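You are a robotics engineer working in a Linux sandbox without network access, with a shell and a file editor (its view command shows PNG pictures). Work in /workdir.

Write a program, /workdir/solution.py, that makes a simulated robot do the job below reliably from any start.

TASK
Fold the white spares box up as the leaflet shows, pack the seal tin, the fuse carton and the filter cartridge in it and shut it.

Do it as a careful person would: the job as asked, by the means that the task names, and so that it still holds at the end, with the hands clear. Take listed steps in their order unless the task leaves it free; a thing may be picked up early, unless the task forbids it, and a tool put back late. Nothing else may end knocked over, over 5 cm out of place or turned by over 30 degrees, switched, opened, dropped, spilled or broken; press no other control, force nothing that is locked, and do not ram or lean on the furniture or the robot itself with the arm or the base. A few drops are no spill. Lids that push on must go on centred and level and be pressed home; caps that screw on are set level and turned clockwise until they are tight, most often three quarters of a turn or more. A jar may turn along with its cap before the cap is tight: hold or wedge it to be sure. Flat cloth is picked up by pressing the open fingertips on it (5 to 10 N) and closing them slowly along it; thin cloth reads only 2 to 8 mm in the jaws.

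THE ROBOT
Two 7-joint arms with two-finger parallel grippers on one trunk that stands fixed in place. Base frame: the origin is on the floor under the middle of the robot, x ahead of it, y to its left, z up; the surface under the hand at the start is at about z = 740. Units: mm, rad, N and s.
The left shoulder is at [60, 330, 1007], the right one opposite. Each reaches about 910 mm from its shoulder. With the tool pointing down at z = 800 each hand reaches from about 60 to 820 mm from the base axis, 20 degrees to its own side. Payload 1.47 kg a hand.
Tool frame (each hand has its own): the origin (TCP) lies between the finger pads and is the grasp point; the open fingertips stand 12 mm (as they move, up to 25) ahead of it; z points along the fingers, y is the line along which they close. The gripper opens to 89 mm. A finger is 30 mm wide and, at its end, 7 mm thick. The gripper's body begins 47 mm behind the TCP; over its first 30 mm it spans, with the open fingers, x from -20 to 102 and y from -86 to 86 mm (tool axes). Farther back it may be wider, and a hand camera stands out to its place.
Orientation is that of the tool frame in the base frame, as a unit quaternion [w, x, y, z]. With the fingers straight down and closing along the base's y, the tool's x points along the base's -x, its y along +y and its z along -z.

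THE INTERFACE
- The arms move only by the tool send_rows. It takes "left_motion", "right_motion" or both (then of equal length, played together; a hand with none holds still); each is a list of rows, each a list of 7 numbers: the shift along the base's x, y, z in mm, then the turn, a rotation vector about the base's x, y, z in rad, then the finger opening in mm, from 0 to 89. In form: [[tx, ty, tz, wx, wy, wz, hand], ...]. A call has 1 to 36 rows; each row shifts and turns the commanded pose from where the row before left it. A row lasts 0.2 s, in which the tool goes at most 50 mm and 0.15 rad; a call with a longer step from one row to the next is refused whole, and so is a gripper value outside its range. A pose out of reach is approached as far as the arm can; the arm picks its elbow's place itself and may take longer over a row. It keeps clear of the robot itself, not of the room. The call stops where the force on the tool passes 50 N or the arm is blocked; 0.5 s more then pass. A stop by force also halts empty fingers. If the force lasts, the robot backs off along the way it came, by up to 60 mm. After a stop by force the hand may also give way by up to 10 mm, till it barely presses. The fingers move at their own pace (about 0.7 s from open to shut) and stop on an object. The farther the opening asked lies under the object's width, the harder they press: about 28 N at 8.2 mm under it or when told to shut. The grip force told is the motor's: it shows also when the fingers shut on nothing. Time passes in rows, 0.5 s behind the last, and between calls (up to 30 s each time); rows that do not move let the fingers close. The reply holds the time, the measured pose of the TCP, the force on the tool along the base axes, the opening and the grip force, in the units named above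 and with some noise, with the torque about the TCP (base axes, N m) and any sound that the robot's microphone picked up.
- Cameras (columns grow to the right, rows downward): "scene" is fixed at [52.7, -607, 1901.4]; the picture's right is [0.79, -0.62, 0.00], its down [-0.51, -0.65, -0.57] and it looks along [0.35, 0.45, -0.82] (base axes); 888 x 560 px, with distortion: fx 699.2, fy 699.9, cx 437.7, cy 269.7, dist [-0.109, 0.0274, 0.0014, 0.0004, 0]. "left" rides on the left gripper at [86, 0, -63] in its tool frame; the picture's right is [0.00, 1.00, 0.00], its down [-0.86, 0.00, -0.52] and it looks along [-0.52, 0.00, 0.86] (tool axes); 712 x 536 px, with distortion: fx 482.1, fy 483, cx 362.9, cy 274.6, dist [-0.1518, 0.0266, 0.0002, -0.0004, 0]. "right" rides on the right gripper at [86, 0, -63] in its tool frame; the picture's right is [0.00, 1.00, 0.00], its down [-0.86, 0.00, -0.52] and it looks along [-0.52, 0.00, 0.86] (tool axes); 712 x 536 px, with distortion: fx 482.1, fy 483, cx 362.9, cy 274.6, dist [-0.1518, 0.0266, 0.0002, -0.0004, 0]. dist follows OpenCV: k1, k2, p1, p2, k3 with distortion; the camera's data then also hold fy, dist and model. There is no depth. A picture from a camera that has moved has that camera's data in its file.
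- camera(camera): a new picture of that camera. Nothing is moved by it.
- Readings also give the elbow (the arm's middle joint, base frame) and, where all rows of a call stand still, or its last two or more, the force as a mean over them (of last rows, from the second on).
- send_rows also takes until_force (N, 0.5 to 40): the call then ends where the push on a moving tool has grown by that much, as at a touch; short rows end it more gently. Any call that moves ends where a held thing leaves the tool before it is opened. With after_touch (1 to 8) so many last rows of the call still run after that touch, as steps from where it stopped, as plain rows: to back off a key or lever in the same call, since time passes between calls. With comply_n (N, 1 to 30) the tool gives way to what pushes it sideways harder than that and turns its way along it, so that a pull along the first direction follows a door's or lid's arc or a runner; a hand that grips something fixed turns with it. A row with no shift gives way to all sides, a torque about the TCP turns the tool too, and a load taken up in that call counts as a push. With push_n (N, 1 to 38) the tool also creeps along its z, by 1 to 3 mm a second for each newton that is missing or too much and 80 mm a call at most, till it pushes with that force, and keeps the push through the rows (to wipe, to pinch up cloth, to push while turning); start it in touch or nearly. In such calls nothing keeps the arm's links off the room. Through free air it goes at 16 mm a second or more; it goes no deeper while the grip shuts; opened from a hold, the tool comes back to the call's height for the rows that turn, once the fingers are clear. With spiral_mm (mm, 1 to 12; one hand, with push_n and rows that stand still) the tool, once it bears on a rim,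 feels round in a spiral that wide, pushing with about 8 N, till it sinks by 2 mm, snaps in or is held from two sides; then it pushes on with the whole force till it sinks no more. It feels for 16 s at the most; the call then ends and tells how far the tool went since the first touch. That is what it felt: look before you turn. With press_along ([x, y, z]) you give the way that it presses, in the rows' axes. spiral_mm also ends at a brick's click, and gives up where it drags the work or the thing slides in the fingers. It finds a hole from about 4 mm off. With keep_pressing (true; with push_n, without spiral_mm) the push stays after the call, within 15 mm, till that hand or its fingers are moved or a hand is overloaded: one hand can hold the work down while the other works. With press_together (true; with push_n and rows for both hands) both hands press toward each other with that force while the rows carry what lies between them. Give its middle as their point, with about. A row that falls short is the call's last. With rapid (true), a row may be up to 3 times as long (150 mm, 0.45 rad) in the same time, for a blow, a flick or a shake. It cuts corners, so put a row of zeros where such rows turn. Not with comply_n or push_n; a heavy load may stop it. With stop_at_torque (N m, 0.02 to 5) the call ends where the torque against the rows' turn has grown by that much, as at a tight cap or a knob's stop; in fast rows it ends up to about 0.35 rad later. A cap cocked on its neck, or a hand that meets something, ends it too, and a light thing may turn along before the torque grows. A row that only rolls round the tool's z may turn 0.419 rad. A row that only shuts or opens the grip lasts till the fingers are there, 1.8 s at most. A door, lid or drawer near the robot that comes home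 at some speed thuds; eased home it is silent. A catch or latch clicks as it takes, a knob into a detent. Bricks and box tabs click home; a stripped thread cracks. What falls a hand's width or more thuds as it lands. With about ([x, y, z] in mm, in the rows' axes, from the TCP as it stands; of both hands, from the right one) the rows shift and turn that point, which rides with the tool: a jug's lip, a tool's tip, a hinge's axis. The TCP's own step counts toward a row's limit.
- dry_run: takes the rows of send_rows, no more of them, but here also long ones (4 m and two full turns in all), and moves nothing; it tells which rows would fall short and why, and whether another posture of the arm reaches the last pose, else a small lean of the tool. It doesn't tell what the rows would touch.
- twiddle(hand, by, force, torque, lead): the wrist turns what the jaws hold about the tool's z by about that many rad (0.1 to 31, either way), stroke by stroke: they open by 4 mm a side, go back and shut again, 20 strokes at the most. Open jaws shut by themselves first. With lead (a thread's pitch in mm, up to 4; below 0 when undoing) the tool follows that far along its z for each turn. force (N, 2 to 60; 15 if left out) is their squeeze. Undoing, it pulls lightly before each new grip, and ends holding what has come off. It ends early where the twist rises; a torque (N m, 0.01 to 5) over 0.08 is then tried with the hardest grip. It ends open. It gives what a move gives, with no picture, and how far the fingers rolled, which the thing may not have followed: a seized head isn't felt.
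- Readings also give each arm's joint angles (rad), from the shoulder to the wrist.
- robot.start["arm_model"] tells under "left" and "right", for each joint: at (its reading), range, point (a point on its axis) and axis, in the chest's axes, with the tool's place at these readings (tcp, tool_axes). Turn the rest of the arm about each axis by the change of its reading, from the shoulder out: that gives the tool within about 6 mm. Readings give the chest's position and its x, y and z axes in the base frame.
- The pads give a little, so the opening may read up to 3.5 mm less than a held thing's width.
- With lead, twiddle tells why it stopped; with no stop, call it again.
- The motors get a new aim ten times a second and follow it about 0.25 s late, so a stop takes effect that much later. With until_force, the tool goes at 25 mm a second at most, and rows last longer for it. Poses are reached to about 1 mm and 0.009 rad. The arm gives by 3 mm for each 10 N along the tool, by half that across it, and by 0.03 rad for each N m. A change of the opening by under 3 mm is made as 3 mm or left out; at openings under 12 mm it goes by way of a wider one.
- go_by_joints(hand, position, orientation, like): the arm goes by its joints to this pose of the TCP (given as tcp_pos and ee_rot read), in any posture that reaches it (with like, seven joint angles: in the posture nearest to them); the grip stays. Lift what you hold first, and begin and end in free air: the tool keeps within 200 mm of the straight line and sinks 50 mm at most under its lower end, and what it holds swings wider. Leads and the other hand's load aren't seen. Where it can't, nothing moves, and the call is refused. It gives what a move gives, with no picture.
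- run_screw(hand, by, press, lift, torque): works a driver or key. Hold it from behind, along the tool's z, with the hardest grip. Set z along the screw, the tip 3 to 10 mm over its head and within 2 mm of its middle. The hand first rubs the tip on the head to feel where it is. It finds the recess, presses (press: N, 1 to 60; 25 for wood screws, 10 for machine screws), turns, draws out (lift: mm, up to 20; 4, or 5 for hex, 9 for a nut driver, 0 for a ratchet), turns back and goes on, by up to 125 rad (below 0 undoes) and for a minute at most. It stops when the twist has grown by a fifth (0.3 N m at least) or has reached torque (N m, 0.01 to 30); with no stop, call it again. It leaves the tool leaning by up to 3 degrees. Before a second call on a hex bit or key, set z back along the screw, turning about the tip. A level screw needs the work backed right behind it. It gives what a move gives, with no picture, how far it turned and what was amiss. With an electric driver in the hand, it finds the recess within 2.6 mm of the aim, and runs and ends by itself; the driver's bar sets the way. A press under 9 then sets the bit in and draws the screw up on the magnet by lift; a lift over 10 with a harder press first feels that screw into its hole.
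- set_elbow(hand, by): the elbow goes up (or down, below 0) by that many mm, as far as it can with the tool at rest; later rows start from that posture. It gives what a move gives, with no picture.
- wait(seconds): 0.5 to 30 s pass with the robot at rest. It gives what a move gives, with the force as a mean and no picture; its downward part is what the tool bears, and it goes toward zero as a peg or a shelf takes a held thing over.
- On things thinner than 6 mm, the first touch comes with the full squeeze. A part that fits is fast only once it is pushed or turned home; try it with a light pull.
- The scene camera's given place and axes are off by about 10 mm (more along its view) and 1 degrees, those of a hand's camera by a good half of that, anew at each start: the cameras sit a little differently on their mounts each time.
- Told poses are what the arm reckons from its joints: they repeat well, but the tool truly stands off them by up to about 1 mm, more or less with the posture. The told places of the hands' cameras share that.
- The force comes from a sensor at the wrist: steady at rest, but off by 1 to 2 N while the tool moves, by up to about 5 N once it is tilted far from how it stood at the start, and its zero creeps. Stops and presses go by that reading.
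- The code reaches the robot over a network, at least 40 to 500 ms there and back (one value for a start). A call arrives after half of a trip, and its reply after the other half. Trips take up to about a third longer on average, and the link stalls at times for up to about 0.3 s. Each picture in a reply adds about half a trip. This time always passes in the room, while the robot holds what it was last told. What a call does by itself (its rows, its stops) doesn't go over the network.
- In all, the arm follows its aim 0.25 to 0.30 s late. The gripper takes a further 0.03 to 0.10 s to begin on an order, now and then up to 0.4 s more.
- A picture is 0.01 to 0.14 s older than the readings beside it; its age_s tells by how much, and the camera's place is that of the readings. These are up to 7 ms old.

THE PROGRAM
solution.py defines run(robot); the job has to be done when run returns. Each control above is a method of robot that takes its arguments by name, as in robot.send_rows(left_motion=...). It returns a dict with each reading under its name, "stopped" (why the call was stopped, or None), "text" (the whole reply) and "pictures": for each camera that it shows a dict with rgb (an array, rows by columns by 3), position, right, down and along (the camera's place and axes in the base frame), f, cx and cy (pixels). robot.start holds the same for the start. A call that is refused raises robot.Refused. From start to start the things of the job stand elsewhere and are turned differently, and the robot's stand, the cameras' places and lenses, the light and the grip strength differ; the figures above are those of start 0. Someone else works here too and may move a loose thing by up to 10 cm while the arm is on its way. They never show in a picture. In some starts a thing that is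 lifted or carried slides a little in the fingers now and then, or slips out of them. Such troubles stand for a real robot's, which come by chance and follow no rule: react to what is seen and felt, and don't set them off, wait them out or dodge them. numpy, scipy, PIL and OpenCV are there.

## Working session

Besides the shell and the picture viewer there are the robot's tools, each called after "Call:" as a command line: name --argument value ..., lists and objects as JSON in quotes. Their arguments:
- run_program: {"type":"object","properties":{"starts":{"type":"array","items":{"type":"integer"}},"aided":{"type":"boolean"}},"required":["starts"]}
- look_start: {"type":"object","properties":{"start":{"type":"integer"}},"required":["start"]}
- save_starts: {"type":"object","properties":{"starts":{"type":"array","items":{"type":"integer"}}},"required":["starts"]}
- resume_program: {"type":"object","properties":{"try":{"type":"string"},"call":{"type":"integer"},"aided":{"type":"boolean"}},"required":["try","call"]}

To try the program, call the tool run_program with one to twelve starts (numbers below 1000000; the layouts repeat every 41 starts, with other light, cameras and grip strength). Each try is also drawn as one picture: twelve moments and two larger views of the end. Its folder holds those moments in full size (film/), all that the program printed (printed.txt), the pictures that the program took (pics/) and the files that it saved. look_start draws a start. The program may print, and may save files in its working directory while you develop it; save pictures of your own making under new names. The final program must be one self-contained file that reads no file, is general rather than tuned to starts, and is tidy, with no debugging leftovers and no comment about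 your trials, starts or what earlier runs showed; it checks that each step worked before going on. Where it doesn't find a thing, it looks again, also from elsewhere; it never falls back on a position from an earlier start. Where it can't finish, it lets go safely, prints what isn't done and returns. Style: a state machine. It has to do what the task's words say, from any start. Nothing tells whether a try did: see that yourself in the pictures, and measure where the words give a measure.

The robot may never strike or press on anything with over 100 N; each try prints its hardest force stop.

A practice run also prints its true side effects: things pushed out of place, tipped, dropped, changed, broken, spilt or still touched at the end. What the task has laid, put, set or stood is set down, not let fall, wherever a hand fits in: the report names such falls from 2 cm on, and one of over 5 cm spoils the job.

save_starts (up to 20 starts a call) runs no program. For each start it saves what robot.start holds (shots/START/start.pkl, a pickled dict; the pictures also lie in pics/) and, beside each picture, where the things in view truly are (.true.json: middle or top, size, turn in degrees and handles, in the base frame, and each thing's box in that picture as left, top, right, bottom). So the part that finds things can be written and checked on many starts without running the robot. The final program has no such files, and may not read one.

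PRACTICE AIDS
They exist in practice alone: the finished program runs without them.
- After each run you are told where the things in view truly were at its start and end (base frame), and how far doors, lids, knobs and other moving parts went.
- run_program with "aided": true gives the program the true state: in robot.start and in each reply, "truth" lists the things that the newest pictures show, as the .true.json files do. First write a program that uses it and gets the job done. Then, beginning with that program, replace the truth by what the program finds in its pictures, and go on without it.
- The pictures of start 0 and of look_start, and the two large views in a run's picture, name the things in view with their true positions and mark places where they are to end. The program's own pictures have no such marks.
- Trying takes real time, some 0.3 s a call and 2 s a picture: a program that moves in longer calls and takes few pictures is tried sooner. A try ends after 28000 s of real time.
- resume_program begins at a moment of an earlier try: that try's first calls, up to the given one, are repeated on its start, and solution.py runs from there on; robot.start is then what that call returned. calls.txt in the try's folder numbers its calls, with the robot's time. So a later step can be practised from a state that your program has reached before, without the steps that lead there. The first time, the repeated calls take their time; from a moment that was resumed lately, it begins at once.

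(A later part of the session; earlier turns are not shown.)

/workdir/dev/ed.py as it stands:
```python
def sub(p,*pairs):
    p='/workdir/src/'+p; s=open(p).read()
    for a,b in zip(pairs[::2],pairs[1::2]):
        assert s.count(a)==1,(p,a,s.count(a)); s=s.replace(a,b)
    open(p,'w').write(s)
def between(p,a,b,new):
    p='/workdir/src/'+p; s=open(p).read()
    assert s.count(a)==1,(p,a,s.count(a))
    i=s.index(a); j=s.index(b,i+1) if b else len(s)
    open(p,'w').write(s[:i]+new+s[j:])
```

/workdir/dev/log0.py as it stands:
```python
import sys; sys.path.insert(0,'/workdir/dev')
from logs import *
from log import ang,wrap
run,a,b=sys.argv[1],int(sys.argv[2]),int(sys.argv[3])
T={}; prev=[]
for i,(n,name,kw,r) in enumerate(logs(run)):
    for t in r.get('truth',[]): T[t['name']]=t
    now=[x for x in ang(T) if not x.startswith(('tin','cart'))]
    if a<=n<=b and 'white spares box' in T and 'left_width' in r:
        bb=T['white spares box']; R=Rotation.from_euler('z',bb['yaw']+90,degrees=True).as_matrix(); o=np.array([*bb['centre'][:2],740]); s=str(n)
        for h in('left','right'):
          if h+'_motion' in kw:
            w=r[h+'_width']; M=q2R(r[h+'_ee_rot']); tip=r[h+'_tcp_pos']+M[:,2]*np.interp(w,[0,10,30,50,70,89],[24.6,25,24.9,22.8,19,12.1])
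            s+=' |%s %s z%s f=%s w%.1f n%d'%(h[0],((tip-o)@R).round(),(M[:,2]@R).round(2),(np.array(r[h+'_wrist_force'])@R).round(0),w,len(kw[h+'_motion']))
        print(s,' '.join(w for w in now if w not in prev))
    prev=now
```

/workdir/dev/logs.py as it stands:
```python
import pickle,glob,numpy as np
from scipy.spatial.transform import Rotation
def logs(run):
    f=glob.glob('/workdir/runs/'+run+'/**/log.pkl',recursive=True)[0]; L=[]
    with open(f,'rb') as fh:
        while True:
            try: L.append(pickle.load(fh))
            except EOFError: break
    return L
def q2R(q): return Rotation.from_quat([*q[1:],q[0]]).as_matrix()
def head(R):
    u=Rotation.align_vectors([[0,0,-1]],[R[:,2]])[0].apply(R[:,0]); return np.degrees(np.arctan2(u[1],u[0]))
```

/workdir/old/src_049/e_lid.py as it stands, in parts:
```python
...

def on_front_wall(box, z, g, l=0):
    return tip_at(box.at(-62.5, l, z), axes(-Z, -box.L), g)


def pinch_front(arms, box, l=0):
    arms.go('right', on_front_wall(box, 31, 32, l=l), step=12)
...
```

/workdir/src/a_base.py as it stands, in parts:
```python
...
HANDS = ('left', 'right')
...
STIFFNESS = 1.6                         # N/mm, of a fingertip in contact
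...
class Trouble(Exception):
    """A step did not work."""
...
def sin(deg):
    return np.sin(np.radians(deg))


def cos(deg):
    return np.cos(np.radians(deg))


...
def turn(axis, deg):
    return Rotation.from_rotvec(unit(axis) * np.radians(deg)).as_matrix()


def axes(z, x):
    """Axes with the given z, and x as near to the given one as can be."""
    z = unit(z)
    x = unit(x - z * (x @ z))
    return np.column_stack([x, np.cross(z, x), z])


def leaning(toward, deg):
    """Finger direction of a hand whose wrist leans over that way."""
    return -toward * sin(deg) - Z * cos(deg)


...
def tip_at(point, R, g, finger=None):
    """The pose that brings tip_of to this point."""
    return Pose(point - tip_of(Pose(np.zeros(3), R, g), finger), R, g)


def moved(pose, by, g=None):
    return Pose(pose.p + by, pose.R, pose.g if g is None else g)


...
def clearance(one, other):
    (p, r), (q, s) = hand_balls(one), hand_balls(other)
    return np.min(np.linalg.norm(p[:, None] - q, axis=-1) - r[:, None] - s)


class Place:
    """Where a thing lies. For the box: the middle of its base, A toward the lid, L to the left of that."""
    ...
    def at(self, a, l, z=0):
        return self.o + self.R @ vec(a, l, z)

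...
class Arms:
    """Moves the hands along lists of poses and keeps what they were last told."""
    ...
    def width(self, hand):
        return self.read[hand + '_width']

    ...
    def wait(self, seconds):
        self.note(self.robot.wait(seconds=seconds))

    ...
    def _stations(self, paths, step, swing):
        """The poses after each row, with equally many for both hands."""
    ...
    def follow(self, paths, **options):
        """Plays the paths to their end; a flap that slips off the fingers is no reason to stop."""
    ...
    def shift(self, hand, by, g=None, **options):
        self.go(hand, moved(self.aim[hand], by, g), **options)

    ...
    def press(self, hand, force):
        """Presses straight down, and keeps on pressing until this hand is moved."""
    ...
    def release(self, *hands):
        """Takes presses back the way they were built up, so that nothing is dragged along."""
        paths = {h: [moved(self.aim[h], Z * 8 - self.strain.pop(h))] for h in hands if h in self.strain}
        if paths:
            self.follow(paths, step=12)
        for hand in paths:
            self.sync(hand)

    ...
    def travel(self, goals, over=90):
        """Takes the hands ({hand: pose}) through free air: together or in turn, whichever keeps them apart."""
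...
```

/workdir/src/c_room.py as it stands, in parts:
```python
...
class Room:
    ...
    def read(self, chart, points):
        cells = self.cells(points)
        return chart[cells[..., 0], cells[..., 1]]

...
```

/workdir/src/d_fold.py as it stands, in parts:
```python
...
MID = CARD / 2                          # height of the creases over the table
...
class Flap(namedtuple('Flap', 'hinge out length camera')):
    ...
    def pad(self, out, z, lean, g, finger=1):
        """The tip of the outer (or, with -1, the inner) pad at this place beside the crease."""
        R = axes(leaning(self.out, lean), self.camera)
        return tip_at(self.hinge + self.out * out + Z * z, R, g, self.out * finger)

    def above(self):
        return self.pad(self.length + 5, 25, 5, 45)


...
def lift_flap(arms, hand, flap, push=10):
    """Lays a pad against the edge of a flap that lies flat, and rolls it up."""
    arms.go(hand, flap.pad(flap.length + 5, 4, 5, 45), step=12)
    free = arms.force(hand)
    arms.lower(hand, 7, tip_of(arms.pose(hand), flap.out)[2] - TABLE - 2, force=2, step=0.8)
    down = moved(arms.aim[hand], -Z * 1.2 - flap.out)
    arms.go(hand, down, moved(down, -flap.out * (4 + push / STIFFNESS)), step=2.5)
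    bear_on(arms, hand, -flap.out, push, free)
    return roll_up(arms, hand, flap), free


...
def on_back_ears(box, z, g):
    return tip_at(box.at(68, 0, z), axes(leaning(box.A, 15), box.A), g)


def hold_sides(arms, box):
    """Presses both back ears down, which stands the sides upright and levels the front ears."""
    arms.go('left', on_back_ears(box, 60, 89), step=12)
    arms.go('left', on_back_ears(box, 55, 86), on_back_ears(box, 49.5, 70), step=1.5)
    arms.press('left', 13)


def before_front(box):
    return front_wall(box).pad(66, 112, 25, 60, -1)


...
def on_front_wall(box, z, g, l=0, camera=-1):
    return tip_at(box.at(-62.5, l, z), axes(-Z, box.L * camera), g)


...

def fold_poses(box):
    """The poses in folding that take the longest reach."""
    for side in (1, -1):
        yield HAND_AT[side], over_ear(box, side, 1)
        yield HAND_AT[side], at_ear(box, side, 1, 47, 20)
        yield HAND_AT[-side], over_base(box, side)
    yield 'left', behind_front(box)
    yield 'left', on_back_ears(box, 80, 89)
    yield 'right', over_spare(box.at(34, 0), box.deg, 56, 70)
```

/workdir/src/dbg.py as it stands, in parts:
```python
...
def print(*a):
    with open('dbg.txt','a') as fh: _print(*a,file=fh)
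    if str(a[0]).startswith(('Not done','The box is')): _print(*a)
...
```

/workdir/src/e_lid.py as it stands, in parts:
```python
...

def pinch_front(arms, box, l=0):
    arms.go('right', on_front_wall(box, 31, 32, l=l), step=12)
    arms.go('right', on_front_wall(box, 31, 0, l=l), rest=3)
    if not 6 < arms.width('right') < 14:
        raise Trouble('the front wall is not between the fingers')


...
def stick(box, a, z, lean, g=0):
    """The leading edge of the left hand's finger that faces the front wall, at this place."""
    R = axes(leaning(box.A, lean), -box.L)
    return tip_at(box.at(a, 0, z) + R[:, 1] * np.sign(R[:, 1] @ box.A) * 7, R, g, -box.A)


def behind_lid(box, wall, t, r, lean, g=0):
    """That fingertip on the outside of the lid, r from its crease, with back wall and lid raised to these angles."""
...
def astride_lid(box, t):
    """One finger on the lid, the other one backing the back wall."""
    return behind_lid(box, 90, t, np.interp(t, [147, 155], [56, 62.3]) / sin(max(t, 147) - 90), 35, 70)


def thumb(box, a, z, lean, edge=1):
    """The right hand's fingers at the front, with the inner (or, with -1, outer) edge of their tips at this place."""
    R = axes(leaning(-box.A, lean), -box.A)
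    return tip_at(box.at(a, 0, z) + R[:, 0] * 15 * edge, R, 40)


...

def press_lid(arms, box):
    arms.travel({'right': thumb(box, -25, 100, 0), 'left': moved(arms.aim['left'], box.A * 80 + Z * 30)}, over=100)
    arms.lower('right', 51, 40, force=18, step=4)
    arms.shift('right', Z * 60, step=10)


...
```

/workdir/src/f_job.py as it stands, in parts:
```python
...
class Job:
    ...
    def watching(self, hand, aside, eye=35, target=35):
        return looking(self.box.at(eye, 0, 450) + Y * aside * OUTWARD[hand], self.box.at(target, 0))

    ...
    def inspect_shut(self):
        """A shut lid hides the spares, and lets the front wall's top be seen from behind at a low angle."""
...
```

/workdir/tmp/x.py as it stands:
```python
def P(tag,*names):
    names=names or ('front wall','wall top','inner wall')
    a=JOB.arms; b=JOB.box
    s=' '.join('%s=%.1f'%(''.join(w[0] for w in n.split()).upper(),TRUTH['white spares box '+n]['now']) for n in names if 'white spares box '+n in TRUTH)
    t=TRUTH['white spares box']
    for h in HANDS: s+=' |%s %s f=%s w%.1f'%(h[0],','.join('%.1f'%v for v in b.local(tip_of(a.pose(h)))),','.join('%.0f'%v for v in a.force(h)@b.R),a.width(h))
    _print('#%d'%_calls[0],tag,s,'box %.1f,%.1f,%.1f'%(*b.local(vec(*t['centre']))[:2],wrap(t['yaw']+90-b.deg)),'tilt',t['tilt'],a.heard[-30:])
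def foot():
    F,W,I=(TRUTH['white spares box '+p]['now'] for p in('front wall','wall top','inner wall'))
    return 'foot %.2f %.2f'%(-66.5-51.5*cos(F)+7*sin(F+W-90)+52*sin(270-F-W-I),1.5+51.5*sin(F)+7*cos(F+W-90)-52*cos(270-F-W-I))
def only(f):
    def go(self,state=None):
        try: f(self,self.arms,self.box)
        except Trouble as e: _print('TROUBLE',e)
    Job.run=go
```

Call:
resume_program --try "052_start0" --call 121 --aided true

```text
start 0: the program ran to its end; ended at 323 s after 24 calls; force stops 0; side effects: spares box right back ear is still touched; spares box left back ear is still touched; picture: runs/054_start0/film.png
truly, at the start (base frame, mm): white spares box middle [449.0, 150.0, 741.0], turned -84.0 degrees; seal tin middle [550.0, -46.0, 750.0], turned 47.0 degrees; white spares box inside top [450.0, 151.0, 743.0], turned -84.0 degrees; fuse carton middle [438.0, -118.0, 750.0], turned -50.0 degrees; filter cartridge middle [510.0, -211.0, 750.0], turned -146.0 degrees; white spares box front wall middle [357.0, 141.0, 741.0], turned to -0.0 degrees (shut 90.0, open 0.0); white spares box left side middle [438.0, 257.0, 741.0], turned to -0.0 degrees (shut 90.0, open 0.0); white spares box back wall middle [540.0, 160.0, 741.0], turned to -0.0 degrees (shut 90.0, open 0.0); white spares box wall top middle [328.0, 138.0, 741.0], turned to -0.0 degrees (shut 90.0, open 0.0); white spares box right side middle [460.0, 44.0, 741.0], turned to -0.0 degrees (shut 90.0, open 0.0); white spares box left front ear middle [346.0, 247.0, 741.0], turned to -0.0 degrees (shut 90.0, open 0.0); white spares box inner wall middle [300.0, 135.0, 741.0], turned to -0.0 degrees (shut 90.0, open 0.0); white spares box right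 front ear middle [368.0, 35.0, 741.0], turned to -0.0 degrees (shut 90.0, open 0.0); white spares box left back ear middle [529.0, 266.0, 741.0], turned to 0.0 degrees (shut 90.0, open 0.0); white spares box right back ear middle [551.0, 53.0, 741.0], turned to 0.0 degrees (shut 90.0, open 0.0); white spares box lid middle [627.0, 169.0, 741.0], turned to -0.0 degrees (shut 90.0, open 0.0)
truly, at the end (base frame, mm): white spares box middle [448.0, 151.0, 741.0], turned -84.0 degrees; seal tin middle [550.0, -46.0, 750.0], turned 47.0 degrees; white spares box inside top [450.0, 151.0, 743.0], turned -84.0 degrees; fuse carton middle [438.0, -118.0, 750.0], turned -50.0 degrees; filter cartridge middle [510.0, -211.0, 750.0], turned -146.0 degrees; white spares box wall top middle [385.0, 145.0, 792.0], turned to 91.5 degrees (shut 90.0, open 0.0); white spares box back wall middle [540.0, 160.0, 741.0], turned to 0.0 degrees (shut 90.0, open 0.0); white spares box left back ear middle [507.0, 210.0, 766.0], turned to 88.8 degrees (shut 90.0, open 0.0); white spares box right back ear middle [517.0, 105.0, 767.0], turned to 88.5 degrees (shut 90.0, open 0.0); white spares box inner wall middle [389.0, 145.0, 767.0], turned to 87.7 degrees (shut 90.0, open 0.0); white spares box front wall middle [382.0, 145.0, 767.0], turned to 89.4 degrees (shut 90.0, open 0.0); white spares box left front ear middle [380.0, 196.0, 766.0], turned to 89.6 degrees (shut 90.0, open 0.0); white spares box right front ear middle [390.0, 93.0, 767.0], turned to 89.6 degrees (shut 90.0, open 0.0); white spares box left side middle [440.0, 232.0, 767.0], turned to 91.5 degrees (shut 90.0, open 0.0); white spares box right side middle [456.0, 70.0, 767.0], turned to 90.1 degrees (shut 90.0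, open 0.0); white spares box lid middle [627.0, 169.0, 742.0], turned to -0.0 degrees (shut 90.0, open 0.0)
truly, parts that move: white spares box front wall turns from 90 (shut) to 0 (open) degrees: -0 at the start, -0 to 90.5 on the way, 89.4 at the end; white spares box left side turns from 90 (shut) to 0 (open) degrees: -0 at the start, -0 to 92 on the way, 91.5 at the end; white spares box back wall turns from 90 (shut) to 0 (open) degrees: -0 at the start, -0 to 0.8 on the way, 0 at the end; white spares box wall top turns from 90 (shut) to 0 (open) degrees: -0 at the start, -0 to 97.7 on the way, 91.5 at the end; white spares box right side turns from 90 (shut) to 0 (open) degrees: -0 at the start, -0 to 92 on the way, 90.1 at the end; white spares box left front ear turns from 90 (shut) to 0 (open) degrees: -0 at the start, -0 to 90.1 on the way, 89.6 at the end; white spares box inner wall turns from 90 (shut) to 0 (open) degrees: -0 at the start, -0 to 108.5 on the way, 87.7 at the end; white spares box right front ear turns from 90 (shut) to 0 (open) degrees: -0 at the start, -0 to 90.1 on the way, 89.6 at the end
#9 foot -49.68 3.73 FW=88.9 WT=78.2 IW=90.7 |l 69.5,0.3,27.9 f=0,0,4 w72.9 |r -63.7,-0.4,5.1 f=-1,-2,0 w19.1 box -4.9,-0.5,-0.1 tilt 0 
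#10 g12.0 foot -54.44 3.60 FW=89.4 WT=71.8 IW=102.2 |l 69.5,0.3,27.8 f=0,0,4 w72.9 |r -63.3,-0.2,5.9 f=0,0,0 w14.8 box -1.9,-0.8,-0.1 tilt 1 
#11    16 foot -54.19 3.70 FW=89.3 WT=71.4 IW=102.3 |l 69.3,0.1,27.8 f=-0,-0,4 w72.9 |r -63.2,-0.2,6.1 f=0,0,0 w16.0 box -1.9,-0.8,-0.1 tilt 0 
#12 g11.3 foot -54.82 3.61 FW=89.4 WT=71.3 IW=103.1 |l 69.3,0.1,27.8 f=-0,-0,4 w72.9 |r -63.6,-0.3,5.9 f=-1,-0,0 w14.0 box -1.9,-0.8,-0.1 tilt 0 
#13    16 foot -54.65 3.68 FW=89.4 WT=70.9 IW=103.3 |l 69.3,0.1,27.8 f=-0,0,4 w72.9 |r -63.4,-0.2,6.1 f=1,0,0 w15.6 box -1.9,-0.8,-0.1 tilt 0 
#14 g10.6 foot -55.56 3.59 FW=89.5 WT=70.7 IW=104.5 |l 69.4,0.1,27.9 f=-0,-0,4 w72.9 |r -63.8,-0.4,6.0 f=-1,-1,0 w13.7 box -1.9,-0.8,-0.1 tilt 0 
#15    16 foot -55.49 3.65 FW=89.5 WT=70.3 IW=104.8 |l 69.4,0.1,27.9 f=-0,-0,4 w72.9 |r -63.2,-0.1,5.8 f=0,0,0 w16.0 box -1.9,-0.8,-0.1 tilt 0 
#16 g9.9 foot -57.46 3.43 FW=89.7 WT=70.6 IW=106.7 |l 69.5,0.0,27.9 f=0,-0,4 w72.9 |r -63.3,-0.2,5.5 f=-2,-0,0 w11.7 box -0.9,-0.9,-0.1 tilt 0 
#17    16 foot -57.38 3.48 FW=89.7 WT=70.2 IW=107.0 |l 69.4,-0.1,27.9 f=0,-0,4 w72.9 |r -63.3,-0.3,5.5 f=0,0,0 w16.4 box -0.9,-0.9,-0.1 tilt 0 
#18 g9.2 foot -59.26 3.32 FW=89.9 WT=70.8 IW=108.5 |l 69.4,-0.1,27.9 f=0,-0,4 w72.9 |r -63.9,-0.1,5.4 f=-2,-0,0 w10.1 box -0.9,-0.9,-0.1 tilt 0 
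#19    16 foot -58.79 3.28 FW=89.8 WT=71.3 IW=107.5 |l 69.4,-0.1,27.9 f=0,-0,4 w72.9 |r -62.7,-0.2,5.7 f=-0,-0,0 w15.6 box -0.9,-0.9,-0.1 tilt 0 
#20 foot -58.78 3.26 FW=89.7 WT=71.6 IW=107.2 |l 69.3,-0.1,27.9 f=-0,-0,4 w72.9 |r -62.9,-0.3,14.6 f=0,0,0 w44.9 box -0.9,-0.9,-0.1 tilt 0 
#21 foot -58.77 3.24 FW=89.7 WT=71.8 IW=107.0 |l 69.3,-0.1,27.9 f=-0,-0,4 w72.9 |r -63.3,0.3,56.8 f=0,0,0 w0.0 box -0.9,-0.9,-0.1 tilt 0 
#23 foot -58.78 0.81 FW=90.2 WT=91.4 IW=87.8 |l 69.2,0.1,28.0 f=-0,0,4 w72.9 |r -61.1,1.1,53.0 f=1,1,22 w0.0 box -0.9,-0.9,-0.1 tilt 0 click, click
#24 foot -58.77 0.90 FW=89.4 WT=91.5 IW=87.7 |l 69.3,-0.1,28.0 f=-0,-0,4 w72.9 |r -62.6,-0.3,60.6 f=1,0,0 w0.0 box -0.9,-0.9,-0.1 tilt 0 click, click
```

```bash
cd /workdir && python - <<'E'
exec(open('/workdir/dev/rv.py').read())
box=Place(450,150,0)
for lr,tl in ((0,25),(-20,15),(-20,25),(-35,0),(-35,15),(-35,25)):
  r=tip_at(box.at(-63,lr,5+15*sin(tl)),axes(leaning(-box.L,tl),box.L),9.5)
  for l in (45,60):
    for d in (90,):
        row=[]
        for lean in (20,30,40,50):
            w=turn(Z,d)@box.A
            for cam in (w,np.cross(w,Z)):
                p=tip_at(box.at(-62,l,58),axes(leaning(w,lean),cam),0); row.append('%4.0f'%clearance(p,r))
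            row.append('|')
        print(lr,tl,l,d,' '.join(row))
E
cat src/c_room.py
```

```text
0 25 45 90  -14  -43 |   -4  -33 |    8  -18 |   22   -4 |
0 25 60 90   -7  -32 |    6  -18 |   21   -3 |   36   11 |
-20 15 45 90  -14  -37 |   -2  -33 |    9  -20 |   16   -7 |
-20 15 60 90   -1  -32 |   12  -19 |   19   -5 |   26    8 |
-20 25 45 90   -4  -27 |   10  -13 |   25    2 |   39   16 |
-20 25 60 90    6  -12 |   22    2 |   39   17 |   50   31 |
-35 0 45 90  -31  -37 |  -25  -34 |  -18  -27 |  -11  -20 |
-35 0 60 90  -21  -30 |  -14  -23 |   -7  -15 |    0   -8 |
-35 15 45 90   -1  -32 |   12  -19 |   19   -5 |   26    8 |
-35 15 60 90    9  -19 |   23   -5 |   31    9 |   37   23 |
-35 25 45 90    6  -12 |   22    2 |   39   17 |   50   31 |
-35 25 60 90   17    3 |   35   17 |   53   32 |   60   46 |


# ---------------------------------------------------------------- room on the table

# What the box and the fingers take up at the table's level, and what the hands take up above it.
BLANK = outline(FLAT, 14)[0]
TRAY = np.vstack([outline(['lid'], 14)[0], outline(['rim'], 14)[0]])
LID_ROOM = [patch(120, 225, -120, 120), patch(225, 280, -72, 72)]
FOLD_LOW = np.vstack([patch(-195, -120, -80, 80), patch(-135, 135, -142, 142), patch(-25, 25, -160, 160), *LID_ROOM])
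FOLD_HIGH = patch(-200, 220, -240, 240, pitch=25)
SHUT_LOW = np.vstack([patch(-90, 120, -90, 90), patch(165, 215, -148, 148), patch(280, 305, -25, 25), *LID_ROOM])
SHUT_HIGH = np.vstack([patch(-250, 300, -190, 190, pitch=25), patch(300, 400, -110, 110, pitch=25)])
PIVOT = vec(52, 0, 0)                   # the middle of the blank


def spread(points, places):
    """Where the points of a thing lie for each (x, y, deg) of an array of places."""
    x, y, deg = np.moveaxis(np.asarray(places, float)[..., None], -2, 0)
    a, l = points[:, 0], points[:, 1]
    return np.stack([x + a * cos(deg) - l * sin(deg), y + a * sin(deg) + l * cos(deg)], axis=-1)


def numbers(place):
    return vec(*place.o[:2], place.deg)


def gap(points, others):
    """The least distance, seen from above, between two sets of points."""
    return cKDTree(others[:, :2]).query(points[..., :2])[0].min(axis=-1)


def in_way(points, spares, margin=8):
    """For each spare, whether it lies among the points."""
    return np.array([np.linalg.norm(points - place.o[:2], axis=-1).min(axis=-1)
                     < np.linalg.norm(SPARES[name].body, axis=1).max() + margin for name, place in spares.items()])


class Room:
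    """A map of the table top, which tells how far it is to the things that have to be left alone."""

    PITCH = 4

    def __init__(self, views, box):
        self.level = grid(vec(560, 0, TABLE), 720, self.PITCH)
        self.open = np.any([wooden(view.colours(self.level)) for view in views], axis=0)
        self.edge = self.level[np.argmax(self.open.sum(axis=1) * self.PITCH > 250), 0, 0]
        half = [vec(a, l, 0) for part in FLAT for a, l in HALF_OUTLINE[part][1]]
        corners = self.cells(box.world(np.vstack([half, half[::-1] * vec(1, -1, 1)])))
        blank = cv2.fillPoly(np.zeros(self.open.shape, np.uint8), [corners[:, ::-1].astype(np.int32)], 1)
        self.open |= cv2.dilate(blank, np.ones((3, 3), np.uint8)) > 0
        self.to_any = self.to_tall = None

    def cells(self, points):
        return np.rint((points[..., :2] - self.level[0, 0, :2]) / self.PITCH).astype(int).clip(0, len(self.level) - 1)

    def read(self, chart, points):
        cells = self.cells(points)
        return chart[cells[..., 0], cells[..., 1]]

    def on_table(self, place):
        return np.mean(self.read(self.open, place.world(circle(45)))) > 0.4

    def measure(self, spares):
        """Sorts what else stands on the table: small things are taken to be low, all others to be tall."""
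        ahead = self.level[..., 0]
        free = self.open | ((ahead > 185) & (ahead < self.edge + 12))
        for place in spares.values():
            free |= np.linalg.norm(self.level - place.o, axis=-1) < 42
        _, labels, stats, _ = cv2.connectedComponentsWithStats((~free).astype(np.uint8))
        area = stats[labels, cv2.CC_STAT_AREA] * self.PITCH ** 2 * ~free
        self.to_any, self.to_tall = (
            self.PITCH * (distance_transform_edt(area <= least) - distance_transform_edt(area > least))
            for least in (500, 3500))

    def crowding(self, low, high=None, margin=14):
        """A cost that grows as low points come near anything, and high points near tall things."""
        cost = beyond(margin, self.read(self.to_any, low).min(axis=-1)) ** 2
        return cost if high is None else cost + beyond(0, self.read(self.to_tall, high).min(axis=-1)) ** 2 / 25

    def _choose(self, box, ideal, inset, low, high, poses, spares, slack):
        """The best place near `ideal` for a piece of work; the present one, if it is not much worse."""
        places = np.array([numbers(box), *((x, y, ideal[2]) for x in self.edge + np.arange(90, 260, 10)
                                           for y in range(-200, 300, 10))])
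        taken = spread(low, places)
        cost = self.crowding(taken, spread(high, places)) + 6 * in_way(taken, spares).sum(axis=0)
        cost += np.sum((wrap(places - ideal)[:, 2:] / 3) ** 2, axis=1)
        cost += np.sum(((places - ideal)[:, :2] / (25, 60)) ** 2, axis=1)
        cost += beyond(self.edge + inset, places[:, 0]) ** 2 / 4
        for hand, pose in poses(Place(0, 0, ideal[2])):
            cost += beyond(stretch(hand, moved(pose, places * (1, 1, 0))), 600) ** 2 / 40
        return box if cost[0] < cost.min() + slack else Place(*places[np.argmin(cost)])

    def place_to_fold(self, box, spares):
        ideal = vec(max(self.edge + 170, 440), np.clip(box.o[1], 40, 140), 0)
        return self._choose(box, ideal, 145, FOLD_LOW, FOLD_HIGH, fold_poses, spares, 12)

    def place_to_shut(self, box):
        return self._choose(box, vec(455, 20, 90), 130, SHUT_LOW, SHUT_HIGH, shut_poses, {}, 6)

    def way(self, start, goal, shape, spares):
        """Places that lead a shape to the goal: straight there, or by way of a spot where it turns."""
        first, last = (vec(*place.world(PIVOT)[:2], place.deg) for place in (start, goal))
        last[2] = first[2] + wrap(last[2] - first[2])
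        ends = [last] if abs(last[2] - first[2]) < 120 else [last, last - Z * 360 * np.sign(last[2] - first[2])]
        spots = patch(self.edge + 100, self.edge + 280, last[1] - 180, last[1] + 120, pitch=20)[:, :2]
        corners = np.array([np.linspace(first, last, 4)] + [[first, (*spot, first[2]), (*spot, end[2]), end]
                                                            for end in ends for spot in spots])
        legs = [np.linspace(corners[:, i], corners[:, i + 1], count + 1, axis=1)[:, 1:]
                for i, count in enumerate((10, 30, 10))]
        ways = np.concatenate([corners[:, :1], *legs], axis=1)
        length = np.linalg.norm(np.diff(ways, axis=1) * (1, 1, 2), axis=-1).sum(axis=1)
        ways[..., :2] = spread(-PIVOT[None], ways)[..., 0, :]
        taken = spread(shape, ways)
        cost = (self.crowding(taken) + beyond(self.edge + 85, ways[..., 0]) ** 2).mean(axis=1) * 5 + length / 25
        cost += 6 * in_way(taken.reshape(len(ways), -1, 2), spares).sum(axis=0)
        return [Place(*place) for place in ways[np.argmin(cost)]]

    def spot_aside(self, hand, name, spares, needed):
        """The nearest place for a spare where it is out of the way and easy to take again."""
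        spots = patch(self.edge + 50, self.edge + 380, -600, 600, pitch=10)[:, None, :2]
        others = np.array([place.o for other, place in spares.items() if other != name])
        cost = self.crowding(spots, margin=90) + beyond(60, gap(spots, needed)) ** 2 + beyond(95, gap(spots, others)) ** 2
        cost += beyond(np.linalg.norm(spots[:, 0] - SHOULDER[hand][:2], axis=1), 620) ** 2
        cost += np.linalg.norm(spots[:, 0] - spares[name].o[:2], axis=1) / 10
        return vec(*spots[np.argmin(cost), 0], TABLE)
```

```bash
cd /workdir && python - <<'E'
exec(open('/workdir/dev/ed.py').read())
between('d_fold.py','def before_front(box):','def fold_poses(box):','''def rolling(box, out, z, lean, g, aside=0):
    """The right hand's inner pad at the front wall. Leaning `aside`, it leaves room for the left hand."""
    R = turn(box.A, aside) @ axes(leaning(-box.A, lean), box.L)
    return tip_at(box.at(-66.5 - out, -25, z + 15 * sin(aside)), R, g, box.A)


def before_front(box):
    return rolling(box, 66, 112, 25, 60)


def roll_inner_wall(arms, box):
    """Rolls the inner wall over the ears with one finger, while the other one backs the front wall."""
    def round_crease(t, r):
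        out, z = -8 - r * cos(t) - MID * sin(t), 53 - r * sin(t) + MID * cos(t)
        lean = np.interp(t, [0, 30, 65], [30, 22, 0])
        return rolling(box, out, z, lean, (2.5 - out) / cos(lean))

    arms.go('right', rolling(box, 66, 74, 25, 60), step=25)
    arms.go('right', *(rolling(box, *p, 28, 62) for p in [(48, 74), (24, 78), (0, 78), (-25, 75), (-44, 68)]), step=7)
    arms.go('right', *(round_crease(t, 36 + t / 20) for t in range(-10, 61, 10)), step=5)
    squeeze = [(-31, 19, 34, 0), (-33, 13, 36, 10), (-35, 6, 38, 22), (-27, 6, 30, 22), (-20, 6, 22, 22), (-4, 6, 0, 22)]
    arms.go('right', *(rolling(box, out, z, 0, g, aside) for out, z, g, aside in squeeze), step=3, rest=2)
    if arms.width('right') > 13:
        raise Trouble('the inner wall did not come down')


def on_wall_top(box, z, aside=0):
    return tip_at(box.at(-62, 52 + aside, z + 15 * sin(40)), axes(leaning(box.L, 40), box.L), 0)


def press_tabs(arms, box):
    """The left hand presses the front wall's top, while the right one lets the tabs find their slots."""
    arms.release('left')
    arms.go('left', on_back_ears(box, 90, 89), step=20)
    arms.go('left', moved(on_wall_top(box, 105, 50), box.A * 70), on_wall_top(box, 80, 15), on_wall_top(box, 60))
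    for force in (22, 34):
        arms.press('left', force)
        for g in (0, 17):
            arms.shift('right', 0 * Z, g, rest=3)
        if 'click' in arms.heard:
            break
    arms.go('right', rolling(box, -19, 10, 0, 32, 22), rolling(box, -19, 70, 0, 32, 22), step=15)
    arms.release('left')


''')
sub('d_fold.py',"    yield 'left', on_back_ears(box, 80, 89)\n","    yield 'left', on_back_ears(box, 80, 89)\n    yield 'right', rolling(box, -35, 6, 0, 38)\n")
sub('e_lid.py','def pinch_front(arms, box, l=0):','''def on_front_wall(box, z, g, l=0):
    return tip_at(box.at(-62.5, l, z), axes(-Z, -box.L), g)


def pinch_front(arms, box, l=0):''')
E
cat > tmp/e.py <<'E'
@only
def e(self,arms,box):
    note=arms.note
    def n2(r):
        r=note(r); P(foot()); return r
    arms.travel({'right': before_front(box), 'left': on_back_ears(box, 80, 89)}, over=120)
    arms.note=n2
    hold_sides(arms, box)
    roll_inner_wall(arms, box)
    press_tabs(arms,box)
    arms.travel({h:self.watching(h,125,-70,35) for h in HANDS}); P('end','left back ear','right back ear')
E
X="tmp/x.py tmp/e.py" python dev/res.py 052_start0 121 roll_front
python - <<'E'
exec(open('/workdir/dev/rv.py').read())
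box=Place(450,150,0)
r=rolling(box,-4,6,0,0,22); print((r.R[:,2]).round(2), r.R[:,0].round(2))
A=Arms.__new__(Arms); A.aim={'left':on_back_ears(box,90,89),'right':r}
print([round(clearance(p,r)) for p in A._stations({'left':[moved(on_wall_top(box, 105, 50), box.A * 70), on_wall_top(box, 80, 15), on_wall_top(box, 60)]},40,.14)['left']])
print([round(clearance(on_wall_top(box,54),rolling(box,-19,z,0,32,22))) for z in (10,30,50,70)])
E
```

```text
[ 0.    0.37 -0.93] [0.   0.93 0.37]
[62, 65, 70, 68, 64, 60, 59, 58, 60, 62, 67, 72, 52, 36, 27, 27]
[31, 24, 22, 25]
```

Call:
resume_program --try "052_start0" --call 121 --aided true

```text
start 0: the program ran to its end; ended at 316 s after 20 calls; force stops 0; side effects: none; picture: runs/055_start0/film.png
truly, at the start (base frame, mm): white spares box middle [449.0, 150.0, 741.0], turned -84.0 degrees; seal tin middle [550.0, -46.0, 750.0], turned 47.0 degrees; white spares box inside top [450.0, 151.0, 743.0], turned -84.0 degrees; fuse carton middle [438.0, -118.0, 750.0], turned -50.0 degrees; filter cartridge middle [510.0, -211.0, 750.0], turned -146.0 degrees; white spares box front wall middle [357.0, 141.0, 741.0], turned to -0.0 degrees (shut 90.0, open 0.0); white spares box left side middle [438.0, 257.0, 741.0], turned to -0.0 degrees (shut 90.0, open 0.0); white spares box back wall middle [540.0, 160.0, 741.0], turned to -0.0 degrees (shut 90.0, open 0.0); white spares box wall top middle [328.0, 138.0, 741.0], turned to -0.0 degrees (shut 90.0, open 0.0); white spares box right side middle [460.0, 44.0, 741.0], turned to -0.0 degrees (shut 90.0, open 0.0); white spares box left front ear middle [346.0, 247.0, 741.0], turned to -0.0 degrees (shut 90.0, open 0.0); white spares box inner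 wall middle [300.0, 135.0, 741.0], turned to -0.0 degrees (shut 90.0, open 0.0); white spares box right front ear middle [368.0, 35.0, 741.0], turned to -0.0 degrees (shut 90.0, open 0.0); white spares box left back ear middle [529.0, 266.0, 741.0], turned to 0.0 degrees (shut 90.0, open 0.0); white spares box right back ear middle [551.0, 53.0, 741.0], turned to 0.0 degrees (shut 90.0, open 0.0); white spares box lid middle [627.0, 169.0, 741.0], turned to -0.0 degrees (shut 90.0, open 0.0)
truly, at the end (base frame, mm): white spares box middle [449.0, 150.0, 742.0], turned -84.0 degrees; seal tin middle [550.0, -46.0, 750.0], turned 47.0 degrees; white spares box inside top [451.0, 150.0, 743.0], turned -84.0 degrees; fuse carton middle [438.0, -118.0, 750.0], turned -50.0 degrees; filter cartridge middle [510.0, -211.0, 750.0], turned -146.0 degrees; white spares box wall top middle [386.0, 143.0, 793.0], turned to 85.7 degrees (shut 90.0, open 0.0); white spares box left front ear middle [381.0, 196.0, 768.0], turned to 89.6 degrees (shut 90.0, open 0.0); white spares box right front ear middle [391.0, 91.0, 768.0], turned to 89.6 degrees (shut 90.0, open 0.0); white spares box left side middle [441.0, 231.0, 767.0], turned to 89.0 degrees (shut 90.0, open 0.0); white spares box inner wall middle [390.0, 144.0, 768.0], turned to 93.5 degrees (shut 90.0, open 0.0); white spares box front wall middle [382.0, 143.0, 767.0], turned to 89.4 degrees (shut 90.0, open 0.0); white spares box right side middle [457.0, 68.0, 767.0], turned to 89.0 degrees (shut 90.0, open 0.0); white spares box left back ear middle [509.0, 209.0, 768.0], turned to 84.0 degrees (shut 90.0, open 0.0); white spares box right back ear middle [522.0, 103.0, 768.0], turned to 80.7 degrees (shut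 90.0, open 0.0); knurled piston nut middle [492.0, 513.0, 872.0], turned -90.0 degrees; worn seal middle [422.0, 388.0, 745.0], turned 90.0 degrees
truly, parts that move: white spares box front wall turns from 90 (shut) to 0 (open) degrees: -0 at the start, -0 to 90.4 on the way, 89.4 at the end; white spares box left side turns from 90 (shut) to 0 (open) degrees: -0 at the start, -0 to 92 on the way, 89 at the end; white spares box back wall turns from 90 (shut) to 0 (open) degrees: -0 at the start, -0.6 to 0.6 on the way, -0.1 at the end; white spares box wall top turns from 90 (shut) to 0 (open) degrees: -0 at the start, -0 to 97.7 on the way, 85.7 at the end; white spares box right side turns from 90 (shut) to 0 (open) degrees: -0 at the start, -0 to 92 on the way, 89 at the end; white spares box left front ear turns from 90 (shut) to 0 (open) degrees: -0 at the start, -0 to 90.3 on the way, 89.6 at the end; white spares box inner wall turns from 90 (shut) to 0 (open) degrees: -0 at the start, -0 to 109.4 on the way, 93.5 at the end; white spares box right front ear turns from 90 (shut) to 0 (open) degrees: -0 at the start, -0 to 90.3 on the way, 89.6 at the end
.4 |r -159.8,-26.1,99.4 f=0,0,1 w58.9 box -0.9,-0.9,-0.1 tilt 1 
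#5 foot -116.29 91.01 FW=37.5 WT=32.3 IW=13.0 |l 70.8,-1.1,37.6 f=-0,-1,10 w72.2 |r -159.5,-24.4,61.9 f=0,0,0 w58.9 box -0.9,-0.9,-0.1 tilt 0 
#6 foot -11.85 71.96 FW=89.1 WT=54.1 IW=20.3 |l 69.9,-0.7,29.4 f=0,-1,6 w72.9 |r -50.3,-24.9,54.4 f=0,-1,2 w62.0 box -0.9,-0.9,-0.1 tilt 0 
#7 foot -28.68 11.48 FW=88.4 WT=97.7 IW=45.5 |l 69.7,-0.6,29.1 f=-0,-1,6 w72.9 |r -53.7,-24.1,21.3 f=-0,-1,5 w31.2 box -0.9,-0.9,-0.1 tilt 0 
#8 foot -60.07 3.30 FW=90.0 WT=70.8 IW=109.4 |l 68.8,-0.0,27.3 f=0,-1,4 w72.5 |r -64.3,-24.6,12.1 f=-0,1,3 w9.4 box -0.0,-2.0,-0.1 tilt 0 
#9 foot -59.96 3.26 FW=90.0 WT=71.2 IW=108.9 |l 68.4,-0.2,42.4 f=-0,-1,2 w69.8 |r -63.6,-25.6,12.0 f=1,2,2 w9.4 box -0.1,-3.0,-0.1 tilt 0 
#10 foot -60.05 3.26 FW=89.9 WT=71.3 IW=108.9 |l 70.1,-0.9,58.8 f=-0,-1,0 w69.0 |r -63.3,-25.4,12.0 f=0,-0,1 w9.4 box -0.0,-2.0,-0.1 tilt 0 
#11 foot -60.05 3.26 FW=89.9 WT=71.3 IW=108.9 |l 67.5,-0.6,89.2 f=-0,-1,-0 w88.9 |r -63.4,-25.3,12.0 f=0,-0,0 w9.4 box -0.0,-2.0,-0.1 tilt 0 
#12 foot -59.96 3.26 FW=89.9 WT=71.3 IW=108.8 |l -62.7,51.8,68.7 f=1,-1,0 w0.0 |r -63.5,-25.1,12.0 f=0,0,0 w9.4 box -0.0,-2.0,-0.1 tilt 0 
#13 foot -60.00 3.08 FW=90.4 WT=72.3 IW=107.9 |l -61.9,51.7,64.3 f=-8,1,25 w0.0 |r -63.3,-25.4,11.8 f=3,1,0 w9.4 box -0.1,-3.0,-0.1 tilt 0 
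#14 foot -59.98 3.01 FW=90.0 WT=73.3 IW=106.9 |l -62.6,51.8,64.4 f=3,-3,17 w0.0 |r -63.5,-25.4,11.9 f=1,-0,0 w9.4 box -0.1,-3.0,-0.1 tilt 0 
#15 foot -59.96 2.95 FW=90.0 WT=73.8 IW=106.4 |l -62.2,51.8,64.2 f=-1,-0,23 w0.0 |r -63.5,-25.5,11.8 f=2,0,0 w9.4 box -0.1,-3.0,-0.1 tilt 0 
#16 foot -60.02 2.86 FW=90.0 WT=74.6 IW=105.7 |l -62.1,51.8,64.1 f=-1,-1,23 w0.0 |r -63.5,-25.5,11.7 f=1,-0,0 w9.4 box -0.1,-3.0,-0.1 tilt 0 
#17 foot -58.80 1.59 FW=89.7 WT=85.5 IW=93.7 |l -62.0,51.7,63.1 f=1,1,21 w0.0 |r -63.7,-25.4,11.9 f=0,0,0 w17.2 box -0.1,-3.0,-0.1 tilt 0 click, click
#18 foot -58.79 1.52 FW=90.2 WT=85.6 IW=93.6 |l -61.5,51.7,63.1 f=1,1,23 w0.0 |r -65.1,-25.4,77.1 f=0,-0,0 w32.4 box -0.1,-3.0,-0.1 tilt 0 click, click
#19 foot -58.79 1.61 FW=89.4 WT=85.7 IW=93.5 |l -63.1,52.2,75.3 f=1,-1,0 w0.0 |r -65.0,-25.3,76.8 f=0,-0,0 w32.4 box -0.0,-2.0,-0.1 tilt 0 click, click
#20 foot -58.79 1.61 FW=89.4 WT=85.7 IW=93.5 |l -69.0,96.3,340.8 f=0,-1,-1 w88.9 |r -91.1,-90.1,342.6 f=0,1,1 w88.9 box -0.0,-2.0,-0.1 tilt 0 click, click
#20 end LBE=84.0 RBE=80.7 |l -69.0,96.3,340.8 f=0,-1,-1 w88.9 |r -91.1,-90.1,342.6 f=0,1,1 w88.9 box -0.0,-2.0,-0.1 tilt 0 click, click
```

```bash
cd /workdir && ls runs | tr '\n' ' '; python dev/log0.py 044_start0 1 200 2>/dev/null | tail -42 | cut -c1-230; python dev/log.py 052_start4 277 316 | cut -c1-200
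```

```text
003_start0 004_start0 005_start0 006_start0 007_start0 008_start0 009_start0 010_start0 011_start0 012_start0 012_start7 013_start0 014_start0 015_start0 016_start0 017_start0 018_start0 019_start0 020_start0 021_start0 022_start0 023_start0 024_start0 025_start0 026_start0 027_start0 028_start0 029_start0 030_start0 031_start0 032_start0 033_start0 034_start0 035_start0 036_start0 037_start0 038_start0 039_start0 040_start0 041_start0 042_start0 043_start0 044_start0 045_start0 045_start1 045_start10 045_start11 045_start2 045_start3 045_start4 045_start5 045_start6 045_start7 045_start8 045_start9 046_start11 046_start22 047_start0 047_start2 047_start8 048_start0 048_start8 049_start0 049_start8 050_start0 050_start1 050_start2 050_start4 051_start0 051_start1 051_start2 051_start4 052_start0 052_start1 052_start2 052_start4 053_start0 054_start0 055_start0 1 |r [-63. -55.  32.] z[ 0. -0. -1.] f=[ 0. -1.  1.] w31.6 n2 FW=90 IW=95 LFE=90 LLW=90 LS=89 lid=5 LF=49 RBE=82 RFE=90 RS=89 WT=84 @451,20,90
2 |r [-64. -55.  71.] z[ 0. -0. -1.] f=[ 0. -0.  1.] w31.6 n2 
3 |l [273.  -0.  65.] z[-0.7   0.   -0.71] f=[-1. -1.  0.] w0.0 n18 |r [-52.   1.  86.] z[ 0.64  0.   -0.76] f=[ 0. -0.  0.] w40.6 n18 RLW=91
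4 |r [-52.  -0.  76.] z[ 0.64  0.   -0.76] f=[ 0. -0.  1.] w40.6 n1 
5 |r [-50.  -1.  64.] z[ 0.65  0.   -0.76] f=[-1.  6. 21.] w41.7 n4 
6 |r [-50.  -0.  64.] z[ 0.65 -0.   -0.76] f=[ 0. -0. 18.] w41.0 n3 IW=94 WT=85
7 |l [216.  -0.  52.] z[-0.71 -0.   -0.7 ] f=[ 1. -2.  2.] w0.0 n6 lid=9 LF=53 WT=86
8 |l [ 54.   1. 160.] z[-0.58 -0.   -0.82] f=[-0. -0.  0.] w0.0 n16 lid=38 LF=49 @452,20,90 TILT1
9 |l [85.  1. 92.] z[-0.58 -0.   -0.82] f=[-0. -1.  1.] w69.8 n8 BW=77 IW=93 LBE=89 lid=37 RBE=89
10 |l [55.  1. 83.] z[-0.58  0.   -0.82] f=[ 0. -0.  1.] w69.8 n4 BW=90 LBE=90 lid=40 RBE=90
11 |r [-52.   1.  72.] z[ 0.65 -0.   -0.76] f=[ 0. -1.  1.] w39.8 n2 FW=89 lid=39
12 |r [-49.  -4.  84.] z[ 0.65 -0.01 -0.76] f=[ 0. -0.  0.] w39.8 n2 @452,19,90
13 |r [-127.    1.  112.] z[ 0.2   0.   -0.98] f=[ 1. -0.  0.] w39.8 n7 lid=38 @452,18,90
14 |l [44.  1. 61.] z[-0.58  0.   -0.82] f=[ 0. -1.  2.] w70.6 n6 lid=61 @452,16,90
17 |r [-79.   1.  92.] z[ 0.21  0.   -0.98] f=[ 0. -1.  2.] w39.8 n8 lid=64 LF=58 @452,18,90
18 |r [-78.   2.  85.] z[ 0.21  0.01 -0.98] f=[-1. -0.  2.] w39.8 n2 BW=89 lid=67 LF=67 RLW=90 @452,22,90
19 |r [-71.   1.  80.] z[ 0.2   0.01 -0.98] f=[-2.  0.  2.] w39.8 n2 BW=88 LBE=89 lid=68 LF=84 RBE=89 @452,21,90
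20 |r [-64.   1.  77.] z[ 0.21  0.   -0.98] f=[-3. -1.  2.] w39.8 n2 BW=87 lid=69 LF=101
21 |r [-57.   1.  76.] z[ 0.2   0.   -0.98] f=[-4. -0.  2.] w39.8 n1 BW=86 LF=116
23 |l [40. -1. 57.] z[-0.57 -0.   -0.82] f=[ 3. -0.  3.] w71.0 n3 |r [-57.   1.  69.] z[ 0.2   0.   -0.98] f=[-3. -0.  2.] w39.8 n3 lid=72 LF=118
24 |l [40. -1. 53.] z[-0.57 -0.   -0.82] f=[ 3. -0.  4.] w71.0 n3 |r [-58.   1.  60.] z[ 0.2   0.   -0.98] f=[-3. -1.  1.] w39.8 n3 lid=76
25 |l [40. -1. 50.] z[-0.58 -0.   -0.82] f=[3. 0. 6.] w71.4 n3 |r [-58.   1.  55.] z[ 0.21  0.   -0.98] f=[-3.  2.  8.] w40.6 n3 FW=90 lid=78
26 |r [-88.   0.  56.] z[ 0.21  0.   -0.98] f=[ 0. -0.  0.] w39.8 n5 BW=87 FW=89 lid=79 LF=94 @451,20,90
27 |r [-100.    0.   59.] z[ 0.21  0.   -0.98] f=[ 0. -0.  1.] w39.8 n2 BW=86
29 |l [55. -2. 92.] z[-0.58  0.   -0.82] f=[-1. -1.  0.] w69.8 n5 @451,19,90
30 
32 |l [136.  -1. 122.] z[-0.58  0.   -0.82] f=[-1. -1.  1.] w69.8 n6 |r [-38.   0. 100.] z[-0. -0. -1.] f=[ 1. -0.  1.] w39.8 n6 
33 |r [-40.   0.  49.] z[ 0. -0. -1.] f=[0. 0. 4.] w39.8 n13 BW=88 FW=90 LS=90 lid=95 LF=84 RBE=90 RS=90 @451,20,90
34 |r [-40.   0. 108.] z[ 0. -0. -1.] f=[ 0. -0.  1.] w39.8 n6 
35 
277 t491 unpinch.shift |r -30,-171,70 f=0,-0,-1 w31.6   | 
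278 t494 look.travel |l 201,35,346 f=1,-0,1 w88.8 |r -30,36,348 f=-0,-0,-1 w88.8   | 
279 t494 look.settle |l 201,35,347 f=-0,-0,0 w88.8   | 
280 t496 look.settle |r -31,35,346 f=0,-0,-1 w88.8   | 
283 t500 crease.travel |l 191,100,27 f=1,-1,1 w45.1 |r 136,-0,25 f=-0,-1,-1 w55.9   | 
284 t501 hold.shift |r 135,-0,13 f=-0,-1,-0 w55.9   | 
285 t503 hold.press |r 136,-1,10 f=-7,5,25 w58.8   | @456,-8,90 tin@423,-19,13 cart@456,27,13 cart@492,-22,13
286 t504 hold.press |r 136,-0,10 f=0,2,23 w58.0   | 
287 t505 hold.press |r 136,0,10 f=-1,2,26 w58.8   | 
288 t506 stand_up.lift_flap |l 191,102,6 f=0,0,1 w45.1   | 
289 t508 lift_flap.lower |l 190,102,3 f=0,-0,1 w45.1 STOP  | 
290 t510 stand_up.lift_flap |l 190,95,2 f=1,12,15 w47.5   | 
291 t511 bear_on.shift |l 190,95,2 f=1,11,14 w47.5   | RS=91
292 t513 lift_flap.roll_up |l 192,84,34 f=1,9,4 w46.8   | LLW=38 @456,-8,89 tin@423,-18,13 cart@457,27,13
293 t515 stand_up.fold_over |l 191,104,8 f=0,-0,1 w44.4   | LLW=14
294 t519 stand_up.fold_over |l 191,45,28 f=0,3,2 w13.9   | LLW=134 @457,-8,89
295 t522 stand_up.fold_over |l 191,33,12 f=0,3,5 w13.7   | LLW=172
296 t524 crease.stand_up |l 192,77,59 f=0,-0,0 w45.1   | LLW=88
297 t526 crease.travel |l 191,-100,27 f=0,-0,0 w45.1   | 
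298 t527 stand_up.lift_flap |l 191,-101,6 f=0,-0,0 w45.1   | 
299 t528 lift_flap.lower |l 191,-100,5 f=1,-0,1 w45.1 STOP  | 
300 t530 lift_flap.lower |l 191,-101,4 f=-0,-0,3 w45.1 STOP  | tin@424,-18,13
301 t532 stand_up.lift_flap |l 191,-93,5 f=0,-3,4 w45.6   | 
302 t533 bear_on.shift |l 191,-88,5 f=0,-3,4 w46.0   | 
303 t534 bear_on.shift |l 191,-84,5 f=0,-3,5 w46.0   | 
304 t536 bear_on.shift |l 191,-79,5 f=0,-2,4 w45.6   | 
305 t537 bear_on.shift |l 192,-75,5 f=-0,-3,5 w46.0   | 
306 t538 back_off.release |r 136,-1,11 f=-0,-1,1 w55.2 STOP  | cart@457,26,13
307 t539 back_off.release |r 141,-5,33 f=-0,-0,-1 w55.2   | tin@423,-18,13
308 t544 back_off.travel |l 428,82,359 f=0,-0,1 w88.8   | 
309 t548 back_off.travel |r -412,74,358 f=-0,-1,-1 w86.8   | 
310 t550 back_off.settle |l 428,82,359 f=0,-0,0 w88.8   | 
311 t550 back_off.settle |r -412,75,358 f=-0,-1,-0 w86.8   | 
312 t554 look.travel |l 200,37,347 f=1,-0,0 w88.8 |r -31,33,347 f=0,-0,-1 w86.8   | 
313 t555 look.settle |l 200,36,347 f=-0,0,0 w88.8   | 
314 t556 look.settle |r -31,33,347 f=-0,-1,-1 w86.8   | 
```

```bash
cd /workdir && python - <<'E'
exec(open('/workdir/dev/ed.py').read())
sub('d_fold.py',"for force in (22, 34):","for force in (27, 36):",
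 "arms.go(hand, flap.pad(flap.length + 5, 4, 5, 45), step=12)","arms.go(hand, flap.pad(flap.length + 8, 4, 5, 45), step=12)",
 "return self.pad(self.length + 5, 25, 5, 45)","return self.pad(self.length + 8, 25, 5, 45)",
 "moved(down, -flap.out * (4 + push / STIFFNESS))","moved(down, -flap.out * (6 + push / STIFFNESS))")
between('e_lid.py','def thumb(box','def press_lid(arms','''def thumb(box, a, z, lean, g=40):
    """The right hand's fingers at the front, with the inner edge of their tips at this place."""
    R = axes(leaning(-box.A, lean), -box.A)
    return tip_at(box.at(a, 0, z) + R[:, 0] * 15, R, g)


def bring_lid_over(arms, box):
    """With the right hand as a stop, pushes the lid up, stands the back wall up and tips the lid over the tray."""
    arms.travel({'right': thumb(box, -80, 70, 26, 70), 'left': stick(box, 268, 70, 45)}, over=190)
    arms.go('right', thumb(box, -80, 30, 26, 70), thumb(box, -67.5, 30, 26, 70), step=10)
    rise = [(20, 24, 102), (25, 35, 100), (30, 45, 102), (38, 60, 104), (46, 75, 105), (53, 88, 106)]
    arms.go('left', stick(box, 240, 48, 45), *(behind_lid(box, *p, 45) for p in rise), step=15)
    arms.go('left', *(stick(box, a, z, 48) for a, z in [(120, 115), (126, 60), (124, 16)]), step=15)
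    arms.go('left', *(stick(box, 68 + 40 * cos(t), 40 * sin(t), 48) for t in (24, 35, 50, 65, 80, 91)), step=7)
    tip = [(95, 2, 42, 0), (110, 14, 38, 15), (120, 32, 35, 40), (132, 55, 35, 70)]
    arms.go('left', *(behind_lid(box, 90, *p) for p in tip), step=8)
    arms.go('left', *(astride_lid(box, t) for t in (140, 148, 155)), step=8)


def tuck_in(arms, box):
    """Bends the tuck back and lowers the lid, until the tuck's edge is behind the front wall."""
    arms.go('right', thumb(box, -100, 40, 26, 70), thumb(box, -112, 110, 12), step=20)
    bend = [(-76, 115), (-66.5, 95), (-62, 88), (-55, 83), (-47, 80), (-40, 79)]
    arms.go('right', *(thumb(box, *p, 12) for p in bend), step=8)
    arms.follow({'left': [astride_lid(box, t) for t in (159, 163, 167)],
                 'right': [thumb(box, *p, 12) for p in [(-41, 71), (-42, 63), (-43, 57)]]}, step=4)
    arms.go('right', thumb(box, -62, 60, 12), thumb(box, -85, 62, 12), step=10)
    arms.shift('left', Z * 45 + box.A * 15, step=10)


''')
E
cat >> tmp/x.py <<'E'
def trace(arms,*names,extra=lambda:''):
    note=arms.note
    def n2(r):
        r=note(r); P(traceback.extract_stack()[-4].name[:9]+extra(),*names); return r
    arms.note=n2
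LID=('back wall','lid','lid flap','left lid wing','right lid wing')
E
sed -i "s/,a.heard\[-30:\])/,a.heard[12:][-20:])/" tmp/x.py
cat > tmp/e.py <<'E'
@only
def e(self,arms,box):
    trace(arms,*LID)
    bring_lid_over(arms,box); tuck_in(arms,box); press_lid(arms,box)
    self.inspect_shut(); arms.wait(5)
E
X="tmp/x.py tmp/e.py" python dev/res.py 052_start4 355 close_lid
```

```text
(no output)
```

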